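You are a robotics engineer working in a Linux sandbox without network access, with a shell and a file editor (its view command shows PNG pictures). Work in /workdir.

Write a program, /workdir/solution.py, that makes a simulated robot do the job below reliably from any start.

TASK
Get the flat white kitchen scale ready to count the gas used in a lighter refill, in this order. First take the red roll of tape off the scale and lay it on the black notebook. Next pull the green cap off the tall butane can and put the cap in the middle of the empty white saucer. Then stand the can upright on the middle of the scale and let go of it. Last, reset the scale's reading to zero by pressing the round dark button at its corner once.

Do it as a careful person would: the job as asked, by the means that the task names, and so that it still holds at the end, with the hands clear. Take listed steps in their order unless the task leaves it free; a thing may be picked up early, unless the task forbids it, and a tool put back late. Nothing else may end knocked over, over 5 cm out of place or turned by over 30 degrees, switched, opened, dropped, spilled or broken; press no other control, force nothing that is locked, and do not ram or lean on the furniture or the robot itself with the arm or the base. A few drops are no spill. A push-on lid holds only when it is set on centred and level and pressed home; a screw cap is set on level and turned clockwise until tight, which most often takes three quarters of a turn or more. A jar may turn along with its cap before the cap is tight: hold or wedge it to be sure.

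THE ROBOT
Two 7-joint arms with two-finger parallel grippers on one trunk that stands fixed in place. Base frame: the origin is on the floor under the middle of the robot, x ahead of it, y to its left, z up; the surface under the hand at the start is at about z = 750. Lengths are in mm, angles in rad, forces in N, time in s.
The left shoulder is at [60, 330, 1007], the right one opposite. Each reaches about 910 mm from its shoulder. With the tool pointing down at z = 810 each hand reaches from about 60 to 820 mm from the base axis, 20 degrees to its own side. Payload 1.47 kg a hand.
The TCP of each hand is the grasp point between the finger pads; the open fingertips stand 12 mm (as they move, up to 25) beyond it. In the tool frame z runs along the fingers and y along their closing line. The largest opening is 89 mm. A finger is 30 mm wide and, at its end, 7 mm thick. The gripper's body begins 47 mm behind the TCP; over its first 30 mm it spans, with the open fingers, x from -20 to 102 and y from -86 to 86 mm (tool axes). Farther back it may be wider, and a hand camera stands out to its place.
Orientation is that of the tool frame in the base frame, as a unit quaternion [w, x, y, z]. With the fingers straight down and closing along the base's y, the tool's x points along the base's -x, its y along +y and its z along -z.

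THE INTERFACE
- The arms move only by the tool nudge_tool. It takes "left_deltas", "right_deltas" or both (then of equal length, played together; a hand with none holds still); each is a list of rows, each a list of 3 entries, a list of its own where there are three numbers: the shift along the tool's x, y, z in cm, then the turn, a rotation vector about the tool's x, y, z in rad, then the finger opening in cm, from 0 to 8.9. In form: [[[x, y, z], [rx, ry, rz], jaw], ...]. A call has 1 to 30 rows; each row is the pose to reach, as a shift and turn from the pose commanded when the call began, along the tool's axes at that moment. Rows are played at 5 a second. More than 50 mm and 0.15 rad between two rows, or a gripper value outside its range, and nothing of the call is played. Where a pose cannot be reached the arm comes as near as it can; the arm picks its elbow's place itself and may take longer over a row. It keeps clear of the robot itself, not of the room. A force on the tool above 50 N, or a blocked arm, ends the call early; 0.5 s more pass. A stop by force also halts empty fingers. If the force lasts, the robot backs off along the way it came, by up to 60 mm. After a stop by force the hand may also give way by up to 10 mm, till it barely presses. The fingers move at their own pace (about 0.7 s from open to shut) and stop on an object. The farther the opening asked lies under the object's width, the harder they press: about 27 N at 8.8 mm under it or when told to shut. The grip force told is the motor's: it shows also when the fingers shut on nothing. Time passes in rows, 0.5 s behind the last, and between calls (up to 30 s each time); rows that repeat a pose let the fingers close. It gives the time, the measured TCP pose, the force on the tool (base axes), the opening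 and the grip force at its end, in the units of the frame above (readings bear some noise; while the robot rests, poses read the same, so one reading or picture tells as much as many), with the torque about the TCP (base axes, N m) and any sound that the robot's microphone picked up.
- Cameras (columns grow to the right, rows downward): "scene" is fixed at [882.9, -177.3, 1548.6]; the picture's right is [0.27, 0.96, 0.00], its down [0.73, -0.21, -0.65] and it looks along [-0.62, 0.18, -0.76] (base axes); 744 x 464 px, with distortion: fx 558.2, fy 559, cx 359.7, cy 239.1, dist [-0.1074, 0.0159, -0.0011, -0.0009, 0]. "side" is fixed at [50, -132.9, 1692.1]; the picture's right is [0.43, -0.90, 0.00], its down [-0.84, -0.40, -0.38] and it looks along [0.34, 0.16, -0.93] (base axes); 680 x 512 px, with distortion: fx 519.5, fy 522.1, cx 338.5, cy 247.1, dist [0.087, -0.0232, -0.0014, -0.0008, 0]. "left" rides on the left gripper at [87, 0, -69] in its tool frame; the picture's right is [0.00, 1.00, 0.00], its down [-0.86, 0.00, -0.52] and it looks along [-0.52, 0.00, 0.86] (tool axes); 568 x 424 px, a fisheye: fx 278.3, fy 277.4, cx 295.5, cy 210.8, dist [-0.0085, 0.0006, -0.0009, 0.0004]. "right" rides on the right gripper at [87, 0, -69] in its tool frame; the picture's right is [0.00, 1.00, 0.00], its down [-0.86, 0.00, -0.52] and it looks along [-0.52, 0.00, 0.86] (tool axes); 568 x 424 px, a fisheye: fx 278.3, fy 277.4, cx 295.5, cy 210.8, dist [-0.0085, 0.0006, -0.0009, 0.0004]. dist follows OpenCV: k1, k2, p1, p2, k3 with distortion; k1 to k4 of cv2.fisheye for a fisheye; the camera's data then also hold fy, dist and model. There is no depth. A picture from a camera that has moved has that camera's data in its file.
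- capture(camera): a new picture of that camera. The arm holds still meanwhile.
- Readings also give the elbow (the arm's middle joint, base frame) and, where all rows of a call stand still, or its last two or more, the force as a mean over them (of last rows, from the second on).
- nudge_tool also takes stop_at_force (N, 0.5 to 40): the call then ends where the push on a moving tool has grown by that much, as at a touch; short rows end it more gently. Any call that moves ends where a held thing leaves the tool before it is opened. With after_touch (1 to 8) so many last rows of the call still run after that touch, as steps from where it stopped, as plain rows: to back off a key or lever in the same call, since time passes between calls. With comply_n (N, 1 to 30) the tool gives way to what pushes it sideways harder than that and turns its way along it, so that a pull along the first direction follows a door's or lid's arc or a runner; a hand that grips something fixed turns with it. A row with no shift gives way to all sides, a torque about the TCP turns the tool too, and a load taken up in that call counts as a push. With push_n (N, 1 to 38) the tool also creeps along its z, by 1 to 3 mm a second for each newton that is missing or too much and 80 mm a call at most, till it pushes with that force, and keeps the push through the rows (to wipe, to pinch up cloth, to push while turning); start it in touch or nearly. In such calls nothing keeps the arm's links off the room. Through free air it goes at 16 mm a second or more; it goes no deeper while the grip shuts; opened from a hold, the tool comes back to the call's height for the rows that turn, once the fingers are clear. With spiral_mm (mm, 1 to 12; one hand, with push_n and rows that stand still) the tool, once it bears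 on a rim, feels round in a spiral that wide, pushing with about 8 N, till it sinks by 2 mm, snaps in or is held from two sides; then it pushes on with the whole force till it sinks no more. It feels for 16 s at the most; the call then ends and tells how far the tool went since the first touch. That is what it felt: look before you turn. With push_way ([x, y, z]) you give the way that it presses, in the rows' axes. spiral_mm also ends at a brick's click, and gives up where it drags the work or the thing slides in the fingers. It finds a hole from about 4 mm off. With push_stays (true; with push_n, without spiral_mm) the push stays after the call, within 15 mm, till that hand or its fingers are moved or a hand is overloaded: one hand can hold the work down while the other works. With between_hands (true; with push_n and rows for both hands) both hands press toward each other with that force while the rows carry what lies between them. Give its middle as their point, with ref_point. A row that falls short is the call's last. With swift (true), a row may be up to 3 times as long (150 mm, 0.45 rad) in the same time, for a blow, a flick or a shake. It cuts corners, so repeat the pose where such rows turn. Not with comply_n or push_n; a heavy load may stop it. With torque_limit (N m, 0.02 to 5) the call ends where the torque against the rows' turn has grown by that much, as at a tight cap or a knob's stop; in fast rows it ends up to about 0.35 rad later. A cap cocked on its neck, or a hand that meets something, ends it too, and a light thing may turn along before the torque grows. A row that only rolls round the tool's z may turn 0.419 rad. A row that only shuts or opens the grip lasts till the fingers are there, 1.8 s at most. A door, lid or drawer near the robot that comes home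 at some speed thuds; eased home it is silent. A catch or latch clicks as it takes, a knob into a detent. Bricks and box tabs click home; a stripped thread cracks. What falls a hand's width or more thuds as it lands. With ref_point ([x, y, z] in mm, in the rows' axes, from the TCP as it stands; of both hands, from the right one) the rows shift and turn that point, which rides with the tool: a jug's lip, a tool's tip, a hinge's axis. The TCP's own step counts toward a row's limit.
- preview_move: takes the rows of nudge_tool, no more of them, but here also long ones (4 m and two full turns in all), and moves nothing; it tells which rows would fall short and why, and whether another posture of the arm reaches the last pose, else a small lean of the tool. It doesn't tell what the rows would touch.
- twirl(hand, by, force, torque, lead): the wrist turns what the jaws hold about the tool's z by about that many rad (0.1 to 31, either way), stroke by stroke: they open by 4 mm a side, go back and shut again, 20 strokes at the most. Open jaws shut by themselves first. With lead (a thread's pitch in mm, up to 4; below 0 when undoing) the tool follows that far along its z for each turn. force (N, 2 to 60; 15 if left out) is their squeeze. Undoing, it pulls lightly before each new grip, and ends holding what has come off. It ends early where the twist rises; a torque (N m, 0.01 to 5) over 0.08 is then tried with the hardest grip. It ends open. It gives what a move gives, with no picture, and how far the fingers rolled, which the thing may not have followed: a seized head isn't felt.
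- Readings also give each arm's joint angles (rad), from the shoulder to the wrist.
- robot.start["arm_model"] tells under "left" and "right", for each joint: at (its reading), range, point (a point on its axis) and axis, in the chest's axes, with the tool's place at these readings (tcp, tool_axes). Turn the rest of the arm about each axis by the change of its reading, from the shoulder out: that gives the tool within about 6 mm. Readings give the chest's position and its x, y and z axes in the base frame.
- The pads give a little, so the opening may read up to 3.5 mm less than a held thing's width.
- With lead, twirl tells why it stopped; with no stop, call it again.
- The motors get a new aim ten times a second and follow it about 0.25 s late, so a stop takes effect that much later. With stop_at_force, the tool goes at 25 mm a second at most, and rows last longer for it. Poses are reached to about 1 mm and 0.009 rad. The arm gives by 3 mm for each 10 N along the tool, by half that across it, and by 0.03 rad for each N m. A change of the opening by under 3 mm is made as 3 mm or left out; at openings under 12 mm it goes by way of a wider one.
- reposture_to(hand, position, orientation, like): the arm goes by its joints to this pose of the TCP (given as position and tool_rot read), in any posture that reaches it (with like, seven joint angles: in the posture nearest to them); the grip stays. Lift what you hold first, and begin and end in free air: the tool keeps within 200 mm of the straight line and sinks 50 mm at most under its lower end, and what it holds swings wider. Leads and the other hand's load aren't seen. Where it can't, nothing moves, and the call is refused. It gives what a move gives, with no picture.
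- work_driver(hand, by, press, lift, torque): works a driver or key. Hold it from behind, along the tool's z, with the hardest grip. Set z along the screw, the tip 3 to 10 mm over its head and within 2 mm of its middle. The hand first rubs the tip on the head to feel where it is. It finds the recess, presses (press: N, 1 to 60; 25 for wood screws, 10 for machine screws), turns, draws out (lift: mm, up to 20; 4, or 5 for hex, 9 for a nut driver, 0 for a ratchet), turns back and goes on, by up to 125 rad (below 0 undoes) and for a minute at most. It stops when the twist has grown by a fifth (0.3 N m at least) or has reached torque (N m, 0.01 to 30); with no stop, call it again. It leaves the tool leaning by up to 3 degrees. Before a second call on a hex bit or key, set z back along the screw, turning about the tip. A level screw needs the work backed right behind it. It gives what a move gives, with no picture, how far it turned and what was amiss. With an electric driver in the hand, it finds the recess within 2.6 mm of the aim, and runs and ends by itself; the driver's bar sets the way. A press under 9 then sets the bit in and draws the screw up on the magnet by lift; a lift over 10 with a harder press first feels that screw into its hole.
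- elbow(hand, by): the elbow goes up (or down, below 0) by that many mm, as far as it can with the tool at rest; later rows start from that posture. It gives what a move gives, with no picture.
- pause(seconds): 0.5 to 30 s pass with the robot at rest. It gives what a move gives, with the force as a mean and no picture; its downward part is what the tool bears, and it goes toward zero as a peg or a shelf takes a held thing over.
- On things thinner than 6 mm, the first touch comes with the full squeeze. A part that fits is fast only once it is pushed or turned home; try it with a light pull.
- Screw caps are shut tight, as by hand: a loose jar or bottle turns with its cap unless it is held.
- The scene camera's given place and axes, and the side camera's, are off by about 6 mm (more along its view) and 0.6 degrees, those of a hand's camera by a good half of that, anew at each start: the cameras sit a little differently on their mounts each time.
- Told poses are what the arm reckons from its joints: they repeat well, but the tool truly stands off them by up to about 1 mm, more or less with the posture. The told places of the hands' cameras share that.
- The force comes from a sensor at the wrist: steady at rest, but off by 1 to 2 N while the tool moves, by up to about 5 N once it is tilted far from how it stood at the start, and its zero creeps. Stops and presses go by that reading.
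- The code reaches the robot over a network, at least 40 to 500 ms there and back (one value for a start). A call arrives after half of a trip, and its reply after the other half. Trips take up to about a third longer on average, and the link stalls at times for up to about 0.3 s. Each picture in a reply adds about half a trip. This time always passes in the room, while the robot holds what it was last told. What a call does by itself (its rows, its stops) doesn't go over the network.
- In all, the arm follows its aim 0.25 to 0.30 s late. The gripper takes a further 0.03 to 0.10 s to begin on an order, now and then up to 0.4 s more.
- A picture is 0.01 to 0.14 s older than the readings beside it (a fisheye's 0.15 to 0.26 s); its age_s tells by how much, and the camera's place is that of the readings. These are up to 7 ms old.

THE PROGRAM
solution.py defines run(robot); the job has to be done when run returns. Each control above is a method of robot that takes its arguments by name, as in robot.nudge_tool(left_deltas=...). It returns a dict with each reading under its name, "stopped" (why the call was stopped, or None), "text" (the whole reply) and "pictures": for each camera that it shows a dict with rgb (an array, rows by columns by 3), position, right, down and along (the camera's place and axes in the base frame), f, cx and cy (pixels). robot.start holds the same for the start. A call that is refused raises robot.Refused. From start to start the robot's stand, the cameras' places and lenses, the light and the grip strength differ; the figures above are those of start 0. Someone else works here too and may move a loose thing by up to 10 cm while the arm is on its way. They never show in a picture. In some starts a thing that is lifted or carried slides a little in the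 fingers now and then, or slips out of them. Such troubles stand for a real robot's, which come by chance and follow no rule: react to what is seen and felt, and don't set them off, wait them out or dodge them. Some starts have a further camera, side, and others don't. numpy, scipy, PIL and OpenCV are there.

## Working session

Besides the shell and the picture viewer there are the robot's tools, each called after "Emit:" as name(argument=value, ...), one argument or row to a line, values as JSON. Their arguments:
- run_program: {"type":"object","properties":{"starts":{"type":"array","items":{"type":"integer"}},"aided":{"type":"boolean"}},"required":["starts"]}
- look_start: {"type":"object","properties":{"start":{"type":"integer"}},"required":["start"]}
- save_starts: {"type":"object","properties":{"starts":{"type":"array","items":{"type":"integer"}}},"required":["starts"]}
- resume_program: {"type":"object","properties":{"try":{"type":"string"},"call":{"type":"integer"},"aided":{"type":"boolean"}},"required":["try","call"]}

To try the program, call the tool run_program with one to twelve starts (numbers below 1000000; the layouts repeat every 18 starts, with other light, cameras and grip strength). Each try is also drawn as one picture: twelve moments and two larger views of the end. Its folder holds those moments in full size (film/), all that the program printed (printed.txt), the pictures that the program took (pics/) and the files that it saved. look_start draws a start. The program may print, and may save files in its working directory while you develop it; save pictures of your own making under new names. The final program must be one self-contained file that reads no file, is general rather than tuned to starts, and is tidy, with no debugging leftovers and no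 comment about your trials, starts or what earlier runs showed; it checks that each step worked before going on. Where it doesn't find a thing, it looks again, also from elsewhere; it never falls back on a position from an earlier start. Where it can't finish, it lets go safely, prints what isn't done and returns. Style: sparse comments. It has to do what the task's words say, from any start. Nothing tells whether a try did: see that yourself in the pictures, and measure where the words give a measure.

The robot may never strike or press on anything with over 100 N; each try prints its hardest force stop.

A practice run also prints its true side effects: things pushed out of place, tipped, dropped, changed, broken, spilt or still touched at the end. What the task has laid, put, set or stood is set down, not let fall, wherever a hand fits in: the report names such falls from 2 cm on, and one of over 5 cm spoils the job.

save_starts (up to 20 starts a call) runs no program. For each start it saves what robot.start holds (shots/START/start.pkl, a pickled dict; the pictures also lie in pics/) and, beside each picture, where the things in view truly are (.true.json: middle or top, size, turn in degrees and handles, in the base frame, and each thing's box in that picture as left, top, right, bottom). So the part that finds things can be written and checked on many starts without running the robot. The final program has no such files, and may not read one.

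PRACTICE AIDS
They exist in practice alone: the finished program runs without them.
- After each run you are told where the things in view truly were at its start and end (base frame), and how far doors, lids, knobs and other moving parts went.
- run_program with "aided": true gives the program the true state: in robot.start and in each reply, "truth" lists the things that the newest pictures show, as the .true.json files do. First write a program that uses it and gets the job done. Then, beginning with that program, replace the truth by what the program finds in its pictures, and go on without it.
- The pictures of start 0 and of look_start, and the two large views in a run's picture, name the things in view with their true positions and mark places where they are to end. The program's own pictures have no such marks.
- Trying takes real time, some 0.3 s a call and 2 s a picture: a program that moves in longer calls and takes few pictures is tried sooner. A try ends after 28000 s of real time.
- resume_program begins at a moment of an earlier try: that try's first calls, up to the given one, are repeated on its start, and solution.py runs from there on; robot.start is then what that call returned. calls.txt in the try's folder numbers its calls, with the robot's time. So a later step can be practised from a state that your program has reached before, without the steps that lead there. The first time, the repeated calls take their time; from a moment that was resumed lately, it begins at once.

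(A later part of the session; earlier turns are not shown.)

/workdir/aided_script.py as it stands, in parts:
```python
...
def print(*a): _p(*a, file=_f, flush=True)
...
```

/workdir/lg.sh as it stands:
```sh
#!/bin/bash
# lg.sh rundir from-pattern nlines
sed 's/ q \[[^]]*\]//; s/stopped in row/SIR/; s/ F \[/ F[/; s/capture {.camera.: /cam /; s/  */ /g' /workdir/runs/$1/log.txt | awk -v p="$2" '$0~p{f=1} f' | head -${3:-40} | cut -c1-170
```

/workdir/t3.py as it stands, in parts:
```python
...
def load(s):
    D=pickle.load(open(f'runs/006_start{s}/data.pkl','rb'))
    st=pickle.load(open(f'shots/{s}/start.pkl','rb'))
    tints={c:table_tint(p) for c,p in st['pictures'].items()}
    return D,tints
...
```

```bash
cd /workdir && ls runs | tail -30 && ./lg.sh 008_start5 "move_tape" 110
```

```text
003_start0
004_start0
005_start0
006_start1
006_start2
006_start3
006_start4
006_start5
006_start6
006_start7
006_start8
007_start0
008_start1
008_start10
008_start11
008_start12
008_start2
008_start3
008_start4
008_start5
008_start6
008_start7
008_start8
008_start9
== move_tape
#3 cam 'right'}
 fit notebook 0.85 [ 378.6 -254.4 750. ] 
#4 cam 'right'}
 fit tape 0.80 [420.2 52.9 757.2] 
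 fit tape 0.78 [416.2 47.3 768. ] 
== pick_up right tape 23.0 []
 free_heading 180.0
#5 t=18.4 right 10 rows jaw 89 -> [416. 47.2 831.1] F[-0.5 0.3 0.4] w 88.8 0.1 
#6 cam 'right'}
 fit tape 0.87 [418.4 49.9 768. ] 
 fit tape 0.87 [418.4 49.9 768. ] 
 free_heading 180.0
#7 t=20.3 right 1 rows jaw 89 -> [417.9 49.9 830.8] F[-0.8 -0.3 -0.2] w 88.8 0.0 
#8 cam 'right'}
 fit tape 0.87 [418.5 49.6 767.5] 
 fit tape 0.87 [418.2 49.5 768. ] 
#9 t=23.6 right 2 rows jaw 89 {'stop_at_force': 6} -> [418.7 49.3 790.8] F[-0.3 0.5 0. ] w 88.8 0.0 
#10 cam 'right'}
 fit tape 0.86 [418.2 49.9 768. ] 
 fit tape 0.87 [418.3 49.8 768. ] 
#11 t=26.1 right 1 rows jaw 50 -> [418.8 49.5 791.3] F[-0.5 0.1 0.2] w 61.9 28.2 
 TRUE insulating tape [418.0, 49.0, 789.0] -90.0 0 [779.0, 798.0]
#12 t=27.4 right 2 rows jaw 50 -> [418.6 49.3 802.6] F[-0.2 0.2 -0.8] w 61.9 27.6 
== put_down right tape 23.0 notebook
 TRUE insulating tape [378.0, -254.0, 791.0] -90.0 0 [781.0, 801.0]
#13 t=31.0 right 13 rows jaw 50 -> [ 379. -254.2 804.8] F[-0.1 0.4 -0.6] w 61.9 28.0 
#14 cam 'right'}
 fit notebook 0.63 [ 378.6 -253.4 750. ] 0.3
#15 cam 'right'}
 fit tape 0.81 [ 378.5 -254.1 781. ] 
== let_go
 TRUE insulating tape [378.0, -254.0, 773.0] -90.0 0 [763.0, 782.0]
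#16 t=34.8 right 10 rows jaw 50 {'stop_at_force': 4} -> [ 378.9 -254.1 786.4] F[-0.3 -0.3 0.5] w 61.9 27.9 SIR 8 (right hand): the force on the tool changed by as much as
#17 t=36.3 right 1 rows jaw 89 -> [ 378.9 -254. 786.4] F[-0.6 -0.3 0.4] w 88.8 0.1 
#18 t=37.7 right 2 rows jaw 89 -> [ 379.1 -254.6 846.5] F[-0.6 0.1 0. ] w 88.8 0.1 
#19 t=39.1 right 3 rows jaw 89 -> [ 379. -254.5 917. ] F[-0.4 -0.1 0. ] w 88.8 0.0 
#20 cam 'right'}
 fit notebook 0.78 [ 378.6 -254. 750. ] 
#21 cam 'right'}
 fit tape 0.79 [ 377. -254.9 765.1] 
 fit tape 0.79 [ 377.8 -255. 763. ] 
== move_cap
== pull_cap
== grasp_can
#22 cam 'right'}
 fit can 0.12 [537. 86.1 742.3] 
 fit can 0.10 [557.4 122.5 750. ] 
 fit can 0.21 [ 359.3 -259.8 765.1] 
 fit can 0.19 [ 359.3 -259.8 763. ] 
#23 cam 'left'}
 fit can 0.12 [683.1 51.3 742. ] 
 fit can 0.14 [652.1 62.9 750. ] 
 fit can 0.17 [ 238.6 -110.1 744.4] 
 fit can 0.16 [ 241.6 -100.1 750. ] 
#24 cam 'scene'}
 fit can 0.64 [618.2 77.1 728. ] 
 fit can 0.62 [624.8 64.3 750. ] 
#25 t=48.6 right 15 rows jaw 89 -> [ 490. -162.7 1008.5] F[-0.2 -0.2 -0.4] w 88.8 0.0 
#26 t=52.1 right 13 rows jaw 89 -> [600.4 -73.6 950.4] F[-0.1 0. 0.1] w 88.8 0.1 
#27 cam 'right'}
 fit can 0.73 [618.6 60.3 748.8] 
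 fit can 0.73 [618.6 58.9 750. ] 
#28 t=54.6 right 4 rows jaw 89 -> [601.1 -39.7 850.9] F[ 0.1 -0.8 0. ] w 88.8 0.1 
#29 cam 'right'}
 fit can 0.57 [619.2 61.2 745.2] 
 fit can 0.57 [618.6 59.1 750. ] 
#30 t=56.7 right 2 rows jaw 89 -> [609.7 9.9 848.6] F[-0.5 -0.3 -0.1] w 88.8 0.1 
#31 cam 'right'}
 fit can 0.62 [618.8 57.9 750.4] 
 fit can 0.60 [618.8 58.3 750. ] 
#32 t=60.5 right 2 rows jaw 89 {'stop_at_force': 5} -> [618.6 58.6 850.5] F[ 0.2 -0.3 -0.2] w 88.8 0.0 
#33 cam 'right'}
 fit can 0.68 [619.2 56.8 750.8] 
#34 t=62.7 right 1 rows jaw 40 -> [618.6 58.5 850.7] F[-0.2 -0.2 0.2] w 51.6 28.2 
#35 cam 'right'}
 fit can 0.70 [618.8 57.3 750.4] 
#36 t=66.3 left 10 rows jaw 89 -> [619.3 57.5 975.6] F[ 0.3 -0.1 0.1] w 88.8 0.1 
#37 cam 'right'}
 fit can 0.49 [619.1 56.4 714.3] 
#38 t=68.5 left 2 rows jaw 89 -> [618.9 56.2 917.3] F[ 0.2 0.4 -0.4] w 88.8 0.0 
#39 t=70.9 left 2 rows jaw 89 {'stop_at_force': 6} -> [619.7 56.4 884.1] F[-0.9 0.7 3.5] w 88.8 0.1 
#40 t=76.8 left 1 rows jaw 40 -> [619.1 56.1 885.4] F[-2.9 0.8 5.3] w 64.1 28.2 
== let_go
#41 t=79.2 left 1 rows jaw 89 -> [618.3 56.5 885.9] F[ 0.3 0.3 -0.2] w 88.3 0.0 
#42 t=80.5 left 2 rows jaw 89 -> [619.1 56.8 941.6] F[-0.3 0.3 -0.6] w 88.3 0.1 
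== pull_cap
#43 cam 'right'}
 fit can 0.48 [618.8 56.7 714.3] 
#44 t=82.4 left 1 rows jaw 89 -> [618.8 56. 940.2] F[-0.1 -0.1 0. ] w 88.3 0.0 
#45 cam 'right'}
 fit can 0.47 [618.7 57.6 712. ] 
#46 t=84.5 left 1 rows jaw 89 -> [619.1 58.1 914.2] F[-0.2 0. -0.1] w 88.3 0.1 
#47 t=86.8 left 1 rows jaw 89 {'stop_at_force': 6} -> [618.7 57.5 884. ] F[-1.5 1. 5.6] w 88.3 0.2 
#48 t=92.8 left 1 rows jaw 40 -> [618.6 57.3 884.3] F[-2.3 1.1 5.1] w 65.3 28.4 
== let_go
#49 t=95.1 left 1 rows jaw 89 -> [618.2 57.7 884.5] F[-0.2 0.2 0. ] w 88.8 0.1 
#50 t=96.4 left 2 rows jaw 89 -> [618.3 57.8 940.4] F[-0.2 0.4 -0.6] w 88.8 0.0 
== pull_cap
#51 cam 'right'}
 fit can 0.49 [618.9 61.1 696.7] 
#52 t=98.4 left 1 rows jaw 89 -> [619.2 61.2 922. ] F[-0.2 0.3 -0.5] w 88.8 0.0 
#53 cam 'right'}
 fit can 0.49 [618.9 56.7 713.8] 
#54 t=100.2 left 1 rows jaw 89 -> [618.8 56.5 916.6] F[ 0.1 0.2 -0.1] w 88.8 0.2 
#55 t=102.5 left 1 rows jaw 89 {'stop_at_force': 6} -> [619.5 56.5 883.6] F[-0.5 0.4 3.3] w 88.8 0.1 
#56 t=108.4 left 1 rows jaw 40 -> [618.9 56.1 885.7] F[-3.3 0.7 6.8] w 64.1 28.0 
== let_go
#57 t=110.8 left 1 rows jaw 89 -> [618.4 56.7 885.8] F[0. 0.1 0. ] w 88.8 0.0 
#58 t=112.1 left 2 rows jaw 89 -> [618.8 56.1 941.4] F[ 0. 0. -0.1] w 88.8 0.0 
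```

View /workdir/start0/pics/000_scene.png

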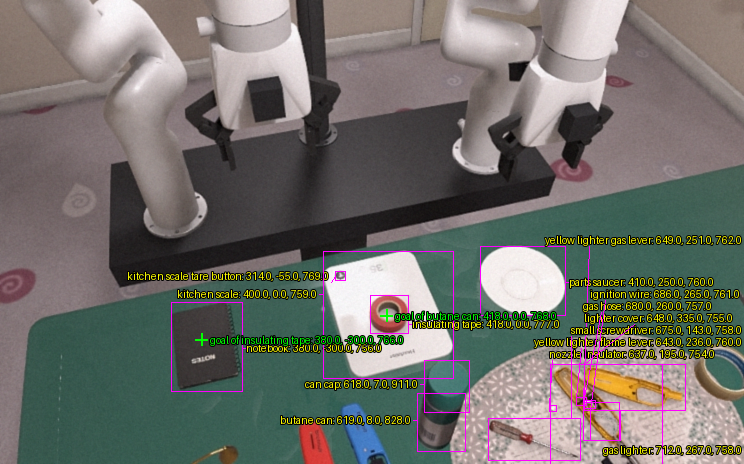

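```bash
cd /workdir && ls runs/008_start5/pics | head -60; cat runs/008_start5/calls.txt | head -45; cat mont.py
```

```text
000_left.json
000_left.png
000_right.json
000_right.png
000_scene.json
000_scene.png
000_side.json
000_side.png
004_right.json
004_right.png
005_right.json
005_right.png
008_right.json
008_right.png
011_right.json
011_right.png
013_right.json
013_right.png
018_right.json
018_right.png
020_right.json
020_right.png
026_right.json
026_right.png
027_right.json
027_right.png
028_right.json
028_right.png
029_left.json
029_left.png
030_scene.json
030_scene.png
034_right.json
034_right.png
036_right.json
036_right.png
038_right.json
038_right.png
041_right.json
041_right.png
043_right.json
043_right.png
046_right.json
046_right.png
053_right.json
053_right.png
056_right.json
056_right.png
063_right.json
063_right.png
066_right.json
066_right.png
073_right.json
073_right.png
075_right.json
075_right.png
082_right.json
082_right.png
084_right.json
084_right.png
1 10.0 s nudge_tool
2 14.2 s nudge_tool
3 14.5 s capture
4 15.1 s capture
5 18.4 s nudge_tool
6 18.7 s capture
7 20.3 s nudge_tool
8 20.7 s capture
9 23.6 s nudge_tool
10 24.0 s capture
11 26.1 s nudge_tool
12 27.4 s nudge_tool
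13 31.0 s nudge_tool
14 31.4 s capture
15 32.0 s capture
16 34.8 s nudge_tool
17 36.3 s nudge_tool
18 37.7 s nudge_tool
19 39.1 s nudge_tool
20 39.5 s capture
21 40.1 s capture
22 40.9 s capture
23 42.6 s capture
24 44.2 s capture
25 48.6 s nudge_tool
26 52.1 s nudge_tool
27 52.4 s capture
28 54.6 s nudge_tool
29 54.9 s capture
30 56.7 s nudge_tool
31 57.0 s capture
32 60.5 s nudge_tool
33 60.9 s capture
34 62.7 s nudge_tool
35 63.0 s capture
36 66.3 s nudge_tool
37 66.7 s capture
38 68.5 s nudge_tool
39 70.9 s nudge_tool
40 76.8 s nudge_tool
41 79.2 s nudge_tool
42 80.5 s nudge_tool
43 80.9 s capture
44 82.4 s nudge_tool
45 82.9 s capture
import sys,pickle,numpy as np,cv2
from PIL import Image
cam=sys.argv[1]; ss=[int(x) for x in sys.argv[3:]]
ims=[]
for s in ss:
    st=pickle.load(open(f'shots/{s}/start.pkl','rb'))
    im=cv2.resize(st['pictures'][cam]['rgb'],(660,440)).copy()
    cv2.putText(im,str(s),(5,25),0,0.9,(255,255,0),2)
    ims.append(im)
while len(ims)%3: ims.append(ims[0]*0)
Image.fromarray(np.vstack([np.hstack(ims[i:i+3]) for i in range(0,len(ims),3)])).save(sys.argv[2])
```

```bash
cd /workdir && python -c "
from PIL import Image
import numpy as np
fs=['runs/008_start5/pics/043_right.png','runs/008_start5/pics/046_right.png','runs/008_start5/pics/034_right.png','runs/008_start5/pics/036_right.png']
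ims=[np.array(Image.open(f).convert('RGB')) for f in fs]
Image.fromarray(np.vstack([np.hstack(ims[:2]),np.hstack(ims[2:])])).save('v/a.png')"; cat runs/008_start5/pics/046_right.json
```

```text
{"position": [608.6, -1.4, 943.9], "right": [0.9845, -0.1752, -0.005], "down": [-0.109, -0.59, -0.7999], "along": [0.1371, 0.7881, -0.6], "f": 278.3, "cx": 295.5, "cy": 210.8, "fy": 277.4, "dist": [-0.0085, 0.0006, -0.0009, 0.0004], "model": "fisheye", "age_s": 0.224}
```

View /workdir/v/a.png

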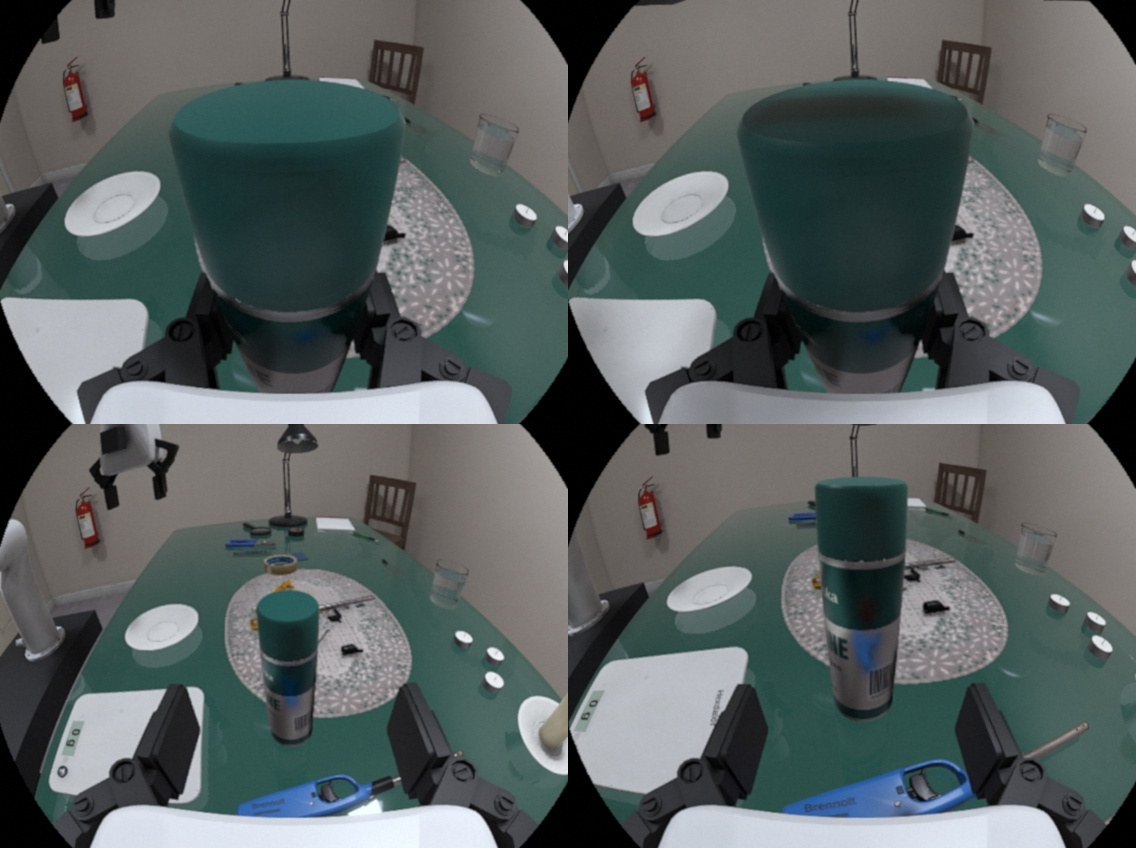

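```bash
cd /workdir && python -c "
import pickle,numpy as np
np.set_printoptions(suppress=True,precision=2,linewidth=200)
for s in range(38):
    st=pickle.load(open(f'shots/{s}/start.pkl','rb'))
    if s==0:
        for h in ('left','right'): print([j['range'] for j in st['arm_model'][h]['joints']] if 'joints' in st['arm_model'][h] else st['arm_model'][h])
    print(s,np.round(st['left_position']),np.array(st['left_joint angles']),np.round(st['right_position']),np.array(st['right_joint angles']),'side' in st['pictures'])
"; ./lg.sh 008_start12 "." 3 >/dev/null; grep '^#' runs/008_start12/log.txt | head -12 | cut -c1-200
```

```text
{'at': [0.66619, -0.34313, -0.2625, 2.09946, -0.08988, 1.37759, -2.70456], 'range': [[-3.05433, 3.05433], [-2.02458, 2.05949], [-3.05433, 3.05433], [-0.05236, 3.15905], [-3.05433, 3.05433], [-1.65806, 3.10669], [-3.05433, 3.05433]], 'point': [[60.0, 330.0, 0.0], [60.0, 330.0, 0.0], [-17.5, 390.9, 275.9], [28.5, 372.1, 293.0], [349.6, 230.3, 302.1], [349.6, 230.3, 302.1], [418.3, 198.4, 204.9]], 'axis': [[0.0, 0.0, -1.0], [0.6179, 0.7862, 0.0], [0.2645, -0.2079, -0.9417], [0.4046, 0.9103, -0.0873], [-0.8893, 0.4139, 0.1944], [0.4221, 0.9065, 0.0008], [0.0019, -0.0018, 1.0]], 'slides': [False, False, False, False, False, False, False], 'tcp': [418.0, 198.6, 55.1], 'tool_axes': [[-1.0, -0.0012, 0.0019], [-0.0012, 1.0, 0.0018], [-0.0019, 0.0018, -1.0]]}
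{'at': [1.0924, -0.44052, -0.40614, 1.98374, -0.1693, 1.56731, -2.4192], 'range': [[-3.05433, 3.05433], [-2.02458, 2.05949], [-3.05433, 3.05433], [-0.05236, 3.15905], [-3.05433, 3.05433], [-1.65806, 3.10669], [-3.05433, 3.05433]], 'point': [[60.0, -330.0, 0.0], [60.0, -330.0, 0.0], [2.5, -440.9, 265.0], [41.0, -411.7, 285.6], [306.9, -194.9, 360.5], [306.9, -194.9, 360.5], [363.8, -144.7, 263.5]], 'axis': [[0.0, 0.0, 1.0], [-0.8878, 0.4603, 0.0], [-0.1963, -0.3785, 0.9045], [-0.6511, 0.7401, 0.1685], [0.7503, 0.661, -0.0043], [-0.6611, 0.7503, -0.0001], [-0.0005, -0.0005, -1.0]], 'slides': [False, False, False, False, False, False, False], 'tcp': [363.8, -144.8, 113.7], 'tool_axes': [[-1.0, 0.0001, 0.0005], [0.0001, 1.0, -0.0005], [-0.0005, -0.0005, -1.0]]}
0 [ 418.  198. 1062.] [ 0.67 -0.34 -0.26  2.1  -0.09  1.38 -2.71] [ 364. -145. 1121.] [ 1.09 -0.44 -0.41  1.98 -0.17  1.57 -2.42] True
1 [ 388.  252. 1093.] [ 1.33 -0.73 -0.72  2.1  -0.46  1.63 -2.42] [ 442. -135. 1053.] [ 1.   -0.19 -0.48  1.97 -0.09  1.34 -2.59] True
2 [ 362.  152. 1107.] [ 1.09 -0.47 -0.41  2.04 -0.18  1.54 -2.42] [ 372. -120. 1145.] [ 1.01 -0.33 -0.33  1.84 -0.1   1.61 -2.45] True
3 [ 365.  141. 1082.] [ 1.07 -0.45 -0.4   2.1  -0.17  1.46 -2.42] [ 359. -158. 1136.] [ 1.13 -0.48 -0.43  1.96 -0.2   1.62 -2.41] True
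4 [ 374.  273. 1144.] [ 1.21 -0.69 -0.62  1.97 -0.39  1.75 -2.51] [ 373. -118. 1087.] [ 0.97 -0.36 -0.31  2.04 -0.11  1.45 -2.44] True
5 [ 422.  190. 1042.] [ 1.14 -0.4  -0.64  2.13 -0.24  1.34 -2.55] [ 358. -159. 1087.] [ 1.01 -0.49 -0.37  2.13 -0.17  1.48 -2.44] True
6 [ 438.  149. 1042.] [ 1.1  -0.25 -0.58  2.04 -0.14  1.31 -2.57] [ 408. -217. 1057.] [ 1.37 -0.61 -0.79  2.14 -0.42  1.47 -2.42] True
7 [ 372.  276. 1086.] [ 1.25 -0.81 -0.69  2.17 -0.48  1.64 -2.44] [ 388.  -51. 1134.] [ 0.67 -0.14  0.03  1.71  0.    1.57 -2.44] True
8 [ 411.  213. 1079.] [ 1.48 -0.64 -0.83  2.06 -0.46  1.55 -2.37] [ 370. -129. 1100.] [ 1.01 -0.39 -0.34  2.02 -0.13  1.49 -2.44] True
9 [ 421.  191. 1064.] [ 1.03 -0.38 -0.55  2.08 -0.19  1.39 -2.59] [ 438. -150. 1056.] [ 1.46 -0.34 -0.86  2.   -0.27  1.38 -2.47] True
10 [ 408.  316. 1140.] [ 1.44 -0.81 -0.8   1.9  -0.57  1.83 -2.49] [ 442. -139. 1066.] [ 1.44 -0.29 -0.84  1.94 -0.22  1.4  -2.49] True
11 [ 390.  250. 1108.] [ 1.47 -0.79 -0.76  2.04 -0.52  1.71 -2.34] [ 450. -106. 1046.] [ 0.54 -0.1  -0.02  1.92 -0.    1.32 -2.62] True
12 [ 465.  343. 1044.] [-1.01 -0.4   0.82  2.07  0.29  1.36  2.85] [ 468. -149. 1045.] [ 1.78 -0.37 -1.18  1.93 -0.35  1.37 -2.44] True
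13 [ 392.  245. 1043.] [ 1.41 -0.79 -0.82  2.23 -0.55  1.53 -2.35] [ 370. -129. 1137.] [ 1.02 -0.36 -0.34  1.89 -0.12  1.6  -2.44] True
14 [ 384.  259. 1136.] [ 1.34 -0.71 -0.69  1.97 -0.43  1.74 -2.44] [ 374. -117. 1070.] [ 0.97 -0.36 -0.31  2.09 -0.11  1.4  -2.44] True
15 [ 392.  245. 1118.] [ 1.48 -0.76 -0.77  2.   -0.5   1.72 -2.35] [ 377. -106. 1095.] [ 0.99 -0.32 -0.31  1.98 -0.1   1.47 -2.44] True
16 [ 334.  204. 1143.] [ 1.18 -0.65 -0.46  2.03 -0.27  1.71 -2.38] [ 376. -111. 1136.] [ 0.91 -0.3  -0.25  1.85 -0.07  1.58 -2.46] True
17 [ 402.  228. 1094.] [ 1.48 -0.7  -0.8   2.04 -0.48  1.62 -2.36] [ 378. -102. 1073.] [ 0.83 -0.3  -0.18  2.04 -0.05  1.4  -2.47] True
18 [ 425.  183. 1052.] [ 0.68 -0.3  -0.26  2.1  -0.08  1.34 -2.69] [ 419. -197. 1085.] [ 1.42 -0.52 -0.8   2.01 -0.37  1.51 -2.44] True
19 [ 407.  220. 1042.] [ 1.35 -0.62 -0.79  2.19 -0.43  1.43 -2.42] [ 507.  -80. 1067.] [ 0.12  0.13  0.42  1.61 -0.05  1.41 -2.6 ] True
20 [ 342.  189. 1116.] [ 1.11 -0.61 -0.43  2.09 -0.24  1.61 -2.4 ] [ 433. -163. 1057.] [ 1.46 -0.4  -0.86  2.02 -0.31  1.4  -2.45] True
21 [ 372.  125. 1111.] [ 0.93 -0.36 -0.27  1.97 -0.09  1.52 -2.47] [ 421. -192. 1068.] [ 1.42 -0.52 -0.82  2.05 -0.37  1.46 -2.43] True
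22 [ 337.  199. 1146.] [ 1.11 -0.61 -0.42  2.01 -0.24  1.7  -2.42] [ 445. -129. 1046.] [ 0.93 -0.17 -0.41  1.98 -0.07  1.32 -2.6 ] True
23 [ 396.  239. 1107.] [ 1.48 -0.74 -0.78  2.02 -0.5   1.68 -2.36] [ 371. -124. 1099.] [ 1.02 -0.38 -0.34  2.01 -0.12  1.49 -2.44] True
24 [ 373.  120. 1074.] [ 1.11 -0.39 -0.42  2.08 -0.16  1.42 -2.4 ] [ 368. -132. 1076.] [ 0.98 -0.41 -0.33  2.1  -0.13  1.43 -2.44] True
25 [ 437.  289. 1049.] [ 0.95 -0.46 -0.69  2.14 -0.29  1.38 -2.76] [ 374. -115. 1107.] [ 0.96 -0.34 -0.29  1.96 -0.1   1.5  -2.45] True
26 [ 362.  150. 1116.] [ 0.97 -0.44 -0.32  2.01 -0.14  1.55 -2.46] [ 445. -127. 1040.] [ 0.84 -0.16 -0.33  1.99 -0.05  1.3  -2.61] True
27 [ 364.  143. 1117.] [ 1.09 -0.44 -0.41  1.99 -0.17  1.55 -2.42] [ 370. -128. 1118.] [ 1.02 -0.38 -0.34  1.95 -0.12  1.54 -2.44] True
28 [ 343.  188. 1108.] [ 1.19 -0.63 -0.49  2.12 -0.28  1.6  -2.36] [ 379.  -98. 1125.] [ 0.91 -0.27 -0.23  1.86 -0.06  1.55 -2.45] True
29 [ 416.  204. 1064.] [ 0.66 -0.36 -0.27  2.11 -0.09  1.38 -2.71] [ 362. -150. 1100.] [ 1.   -0.46 -0.35  2.07 -0.15  1.51 -2.44] True
30 [ 375.  271. 1078.] [ 1.4  -0.89 -0.75  2.17 -0.56  1.68 -2.34] [ 377. -104. 1127.] [ 0.82 -0.28 -0.17  1.87 -0.04  1.55 -2.48] True
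31 [ 406.  221. 1077.] [ 1.36 -0.62 -0.77  2.09 -0.41  1.53 -2.43] [ 378. -103. 1062.] [ 0.94 -0.31 -0.27  2.07 -0.08  1.37 -2.44] True
32 [ 396.  239. 1052.] [ 1.17 -0.61 -0.68  2.21 -0.37  1.45 -2.51] [ 382.  -90. 1101.] [ 0.79 -0.26 -0.12  1.92 -0.03  1.48 -2.47] True
33 [ 352.  171. 1118.] [ 1.11 -0.54 -0.43  2.05 -0.22  1.58 -2.41] [ 442. -134. 1057.] [ 1.03 -0.2  -0.5   1.96 -0.1   1.35 -2.59] True
34 [ 352.  173. 1125.] [ 1.06 -0.53 -0.39  2.03 -0.2   1.6  -2.43] [ 361. -149. 1116.] [ 1.08 -0.46 -0.4   2.01 -0.17  1.55 -2.43] True
35 [ 420.  195. 1065.] [ 1.38 -0.52 -0.8   2.07 -0.36  1.45 -2.44] [ 450. -108. 1056.] [ 0.55 -0.1  -0.03  1.9  -0.    1.35 -2.62] True
36 [ 361.  150. 1113.] [ 0.97 -0.44 -0.32  2.02 -0.14  1.54 -2.46] [ 367. -137. 1075.] [ 1.   -0.42 -0.35  2.12 -0.14  1.43 -2.44] True
37 [ 317.  230. 1147.] [ 1.02 -0.71 -0.37  2.07 -0.24  1.74 -2.45] [ 376. -110. 1138.] [ 0.91 -0.3  -0.24  1.84 -0.07  1.59 -2.46] True
#1 t=5.9 left 22 rows jaw 89  -> [ 451.2  352.1 1034.8] F [0.3 0.2 0.2] w 88.8 0.1 q [-2.5 -1.9  0.4  2.   1.4  2.7  3.1]  
#2 capture {'camera': 'right'}
#3 capture {'camera': 'right'}
#4 t=9.4 right 10 rows jaw 89  -> [427.1  54.7 869.7] F [-0.2 -0.1 -0.3] w 88.8 0.0 q [ 3.  -0.6 -2.   1.9 -0.6  1.1 -1.9]  
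#5 capture {'camera': 'right'}
#6 t=10.8 right 3 rows jaw 89 {'stop_at_force': 6} -> [427.   54.5 869. ] F [-0.1  0.   0. ] w 88.8 0.1 q [ 3.  -0.6 -2.   1.9 -0.6  1.1 -1.9]  
#7 t=11.7 right 1 rows jaw 89  -> [427.1  54.5 869.1] F [ 0.   0.  -0.1] w 88.8 0.1 q [ 3.  -0.6 -2.   1.9 -0.6  1.1 -1.9]  
#8 t=12.7 right 2 rows jaw 89  -> [427.1  54.7 887.4] F [ 0.1 -0.3 -0.3] w 88.8 0.2 q [ 3.  -0.6 -2.   1.9 -0.6  1.1 -1.9]  
#9 capture {'camera': 'right'}
#10 capture {'camera': 'right'}
#11 t=14.7 right 6 rows jaw 89  -> [426.7  55.  887.3] F [0.1 0.  0. ] w 88.8 0.1 q [ 3.  -0.6 -2.   1.9 -0.6  1.1 -1.9]  
#12 capture {'camera': 'right'}
```

```bash
cd /workdir && for s in 2 3 4 6 8 10 11; do echo start $s; grep '^#.* left ' runs/008_start$s/log.txt | sed 's/F \[[^]]*\]//; s/  */ /g' | awk 'NR==2||NR==3||NR==5' | cut -c1-140;  grep '^#.* right ' runs/008_start$s/log.txt | sed 's/F \[[^]]*\]//; s/  */ /g' | awk 'NR==1' | cut -c1-140; done; grep '^#.* right ' runs/008_start3/log.txt | sed 's/F \[[^]]*\]//; s/  */ /g; s/rows jaw//; s/ w [^q]*q/ q/' | cut -c1-120
```

```text
start 2
#2 t=12.9 left 16 rows jaw 89 -> [ 409.9 327.2 1010.1] w 88.8 0.1 q [ 0. -0.4 -0. 2.3 -0. 1.2 1.4] 
#38 t=62.6 left 10 rows jaw 89 -> [619.2 57.9 976.5] w 88.8 0.0 q [ 0.3 0.5 0.2 1.3 -0.1 1.3 1.9] 
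#41 t=66.3 left 1 rows jaw 89 {'stop_at_force': 6} -> [616.4 65.5 900. ] w 88.8 0.0 q [ 0.3 0.6 0.2 1.5 -0.1 1.1 1.9] 
#5 t=16.7 right 11 rows jaw 89 -> [418.6 48.5 831.6] w 88.8 0.1 q [ 1.1 0.4 -0.3 2. 0.1 0.8 -2.4] 
start 3
#2 t=13.2 left 15 rows jaw 89 -> [ 409.5 282.2 1010.3] w 88.8 0.1 q [ 0.1 -0.4 0.1 2.3 0. 1.2 1.4] 
#34 t=68.2 left 10 rows jaw 89 -> [620.9 7.7 977.7] w 88.8 0.1 q [ 0.4 0.7 0.2 1.1 -0.2 1.4 1.9] 
#37 t=73.5 left 2 rows jaw 89 {'stop_at_force': 6} -> [620.5 5.4 917.8] w 88.8 0.0 q [ 0.4 0.7 0.2 1.2 -0.2 1.3 1.9] 
#5 t=18.0 right 10 rows jaw 89 -> [416.7 -0.9 830.2] w 88.8 0.1 q [ 1.2 0.3 -0.5 2.2 0.2 0.7 -2.5] 
start 4
#2 t=12.5 left 16 rows jaw 89 -> [ 408.6 379.9 1011. ] w 88.8 0.0 q [ 0. -0.4 -0.2 2.3 -0.1 1.2 1.4] 
#34 t=52.1 left 10 rows jaw 89 -> [614.9 108.6 974.5] w 88.8 0.0 q [ 0.3 0.4 0.1 1.4 -0. 1.3 1.9] 
#37 t=55.3 left 2 rows jaw 89 {'stop_at_force': 6} -> [613.4 108.6 916.7] w 88.8 0.1 q [ 0.3 0.5 0.1 1.6 -0.1 1.1 1.9] 
#5 t=15.8 right 10 rows jaw 89 -> [417.6 98.9 829.8] w 88.8 0.1 q [ 1.1 0.5 -0.2 1.8 0.1 0.8 -2.3] 
start 6
#2 t=13.4 left 15 rows jaw 89 -> [ 412.1 284.8 1009. ] w 88.7 0.1 q [ 0.3 -0.4 -0.1 2.3 -0. 1.2 1.5] 
#37 t=62.5 left 10 rows jaw 89 -> [619.5 7.1 975.7] w 88.7 0.1 q [ 0.5 0.7 0.1 1.1 -0. 1.4 1.9] 
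#40 t=66.5 left 1 rows jaw 89 {'stop_at_force': 6} -> [620.7 18.6 897.5] w 88.7 0.0 q [ 0.5 0.7 0.1 1.3 -0. 1.2 1.9] 
#5 t=17.3 right 10 rows jaw 89 -> [418.9 1.7 830.9] w 88.7 0.0 q [ 1.6 0.4 -0.9 2.1 0.4 0.8 -2.7] 
start 8
#2 t=13.7 left 16 rows jaw 89 -> [ 411.5 326.7 1009.8] w 89.0 0.1 q [ 0.3 -0.4 -0.3 2.3 -0.1 1.2 1.5] 
#36 t=65.6 left 10 rows jaw 89 -> [619.9 58.1 975.8] w 89.0 0.0 q [ 0.5 0.5 -0.1 1.3 0. 1.3 1.8] 
#39 t=69.8 left 2 rows jaw 89 {'stop_at_force': 6} -> [619.5 58.6 917.9] w 89.0 0.0 q [ 0.5 0.6 -0.1 1.4 0. 1.2 1.8] 
#5 t=17.9 right 10 rows jaw 89 -> [418.8 48.2 830.9] w 89.0 0.0 q [ 1.1 0.4 -0.3 2. 0.1 0.8 -2.4] 
start 10
#2 t=11.6 left 16 rows jaw 89 -> [ 412.5 379. 1009.5] w 88.8 0.1 q [ 0.3 -0.4 -0.3 2.3 -0.1 1.2 1.4] 
#34 t=54.0 left 10 rows jaw 89 -> [620.5 107.6 977.5] w 88.8 0.0 q [ 0.5 0.5 -0.1 1.4 0. 1.3 1.8] 
#37 t=57.9 left 1 rows jaw 89 {'stop_at_force': 6} -> [619.9 107.1 919.8] w 88.8 0.1 q [ 0.5 0.5 -0.1 1.5 0.1 1.1 1.8] 
#5 t=15.6 right 10 rows jaw 89 -> [419. 98.3 831.9] w 88.8 0.0 q [ 1.4 0.5 -0.6 1.8 0.4 0.9 -2.5] 
start 11
#2 t=14.4 left 16 rows jaw 89 -> [ 412.8 330.7 1010.9] w 88.7 0.1 q [ 0.3 -0.4 -0.3 2.3 -0.1 1.2 1.5] 
#34 t=63.3 left 10 rows jaw 89 -> [616.6 63.7 961.6] w 88.7 0.1 q [ 0.5 0.5 -0.1 1.4 0. 1.3 1.8] 
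#37 t=68.0 left 2 rows jaw 89 {'stop_at_force': 6} -> [617.2 64.3 906. ] w 88.7 0.1 q [ 0.5 0.6 -0.1 1.5 0. 1.1 1.8] 
#5 t=17.8 right 8 rows jaw 89 -> [417.7 51.3 830.9] w 88.7 0.1 q [ 0.7 0.4 0.1 2. -0.1 0.8 -2.3] 
#5 t=18.0 right 10  89 -> [416.7 -0.9 830.2] q [ 1.2 0.3 -0.5 2.2 0.2 0.7 -2.5] 
#7 t=21.4 right 2  89 {'stop_at_force': 6} -> [419.2 0. 792. ] q [ 1.2 0.4 -0.4 2.2 0.2 0.7 -2.6] 
#9 t=23.8 right 1  50 -> [419. 0. 792.2] q [ 1.2 0.4 -0.4 2.2 0.2 0.7 -2.6] 
#10 t=25.2 right 2  50 -> [418.9 0.9 802.6] q [ 1.2 0.3 -0.4 2.2 0.2 0.7 -2.6] 
#11 t=29.2 right 13  50 -> [ 377.6 -303. 804.4] q [ 0.8 -0.2 -0.8 2.8 -0.3 0.6 -2.8] 
#14 t=33.2 right 10  50 {'stop_at_force': 4} -> [ 377.5 -302.8 786.7] q [ 0.8 -0.2 -0.8 2.8 -0.2 0.5 -2.9] stopped in ro
#15 t=34.6 right 1  89 -> [ 377.4 -302.8 786.6] q [ 0.8 -0.2 -0.8 2.8 -0.2 0.5 -2.9] 
#16 t=36.1 right 2  89 -> [ 378. -302.7 847.4] q [ 0.8 -0.4 -0.7 2.7 -0.4 0.8 -2.8] 
#17 t=37.7 right 3  89 -> [ 378.2 -302.5 917. ] q [ 0.7 -0.6 -0.6 2.6 -0.4 1. -2.8] 
#23 t=48.1 right 16  89 -> [ 485.1 -217.8 1009. ] q [ 0.6 -0.1 -0.3 2.1 -0. 1.2 -1. ] 
#24 t=51.9 right 13  89 -> [ 592.4 -136.4 951. ] q [ 0.4 0.4 -0.5 2.1 1.8 1.5 -2.5] 
#26 t=54.7 right 4  89 -> [595.5 -85.9 849.1] q [ 0.4 0.7 -0.4 2. 1.9 1.5 -2.6] 
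#28 t=57.2 right 2  89 -> [607.8 -37.1 849.8] q [ 0.5 0.7 -0.4 2. 2. 1.5 -2.6] 
#30 t=61.2 right 2  89 {'stop_at_force': 5} -> [620. 8.2 853. ] q [ 0.5 0.7 -0.3 1.9 2.1 1.4 -2.6] 
#32 t=63.6 right 1  40 -> [620. 7.7 853.1] q [ 0.5 0.7 -0.3 1.9 2.1 1.4 -2.6] 
#55 t=101.0 right 3  40 -> [620.1 7.6 881.6] q [ 0.5 0.7 -0.3 1.9 2.1 1.4 -2.5] 
#57 t=103.2 right 2  40 -> [597.9 7.5 882. ] q [ 0.5 0.6 -0.3 2. 2. 1.4 -2.5] 
#59 t=105.5 right 2  40 -> [576.2 6.3 882.3] q [ 0.5 0.6 -0.3 2. 2. 1.4 -2.6] 
#61 t=107.9 right 2  40 -> [553.8 6.2 882.5] q [ 0.6 0.5 -0.3 2.1 2. 1.4 -2.6] 
#63 t=110.1 right 2  40 -> [531.7 5.8 881.5] q [ 0.6 0.5 -0.3 2.2 2. 1.4 -2.6] 
#65 t=112.5 right 2  40 -> [510.6 4.3 881.9] q [ 0.6 0.5 -0.3 2.2 2. 1.4 -2.7] 
#67 t=114.8 right 2  40 -> [488.3 3.9 881.1] q [ 0.6 0.4 -0.3 2.3 1.9 1.4 -2.7] 
#69 t=117.0 right 2  40 -> [466.4 2.7 882. ] q [ 0.6 0.4 -0.3 2.4 1.9 1.4 -2.7] 
#71 t=119.3 right 2  40 -> [443.7 1.9 881.8] q [ 0.6 0.4 -0.3 2.4 1.9 1.4 -2.7] 
#73 t=121.5 right 2  40 -> [421.9 2.1 881.6] q [ 0.6 0.3 -0.3 2.5 1.9 1.5 -2.8] 
#75 t=123.6 right 1  40 -> [415.7 1.8 881.3] q [ 0.6 0.3 -0.3 2.5 1.9 1.4 -2.8] 
#78 t=127.3 right 14  40 {'stop_at_force': 4} -> [416.3 1.9 870.8] q [ 0.6 0.4 -0.3 2.5 1.9 1.5 -2.8] stopped in row 6 (
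#79 t=129.0 right 1  89 -> [415.4 1.3 871. ] q [ 0.6 0.4 -0.3 2.5 1.9 1.5 -2.8] 
#80 t=130.7 right 3  89 -> [411.9 -98.8 886.5] q [ 0.4 0.3 -0.5 2.5 1.6 1.6 -2.8] 
#81 t=132.2 right 3  89 -> [ 411.1 -149.6 976.3] q [ 0.4 -0. -0.6 2.6 1.4 1.6 -2.5] 
#84 t=137.4 right 13  89 -> [ 410.9 -148.9 1030. ] q [ 0.3 -0.3 0.2 2.2 0.1 1.3 -1.1] 
#85 t=139.6 right 1  0 -> [ 410.9 -148.6 1030. ] q [ 0.3 -0.3 0.2 2.2 0.1 1.3 -1.1] 
#86 t=143.1 right 12  0 -> [312.8 -55.4 963.9] q [ 0.6 -0.3 0.2 2.4 0.1 1.1 -2.2] 
#88 t=145.8 right 4  0 -> [314.3 -52.9 856.2] q [ 0.6 -0.1 0.2 2.5 0. 0.7 -2.1] 
#90 t=148.0 right 2  0 -> [314.4 -54.4 804.1] q [ 0.6 -0. 0.2 2.6 -0. 0.6 -2.1] 
#91 t=151.6 right 13  0 {'stop_at_force': 8, 'after_touch': 2} -> [314.3 -54.5 811.4] q [ 0.6 -0. 0.2 2.6 0. 0.6 -2.1] H
#92 t=153.4 right 4  0 -> [314.2 -54.6 950. ] q [ 0.6 -0.3 0.2 2.4 0.1 1. -2.2] 
```

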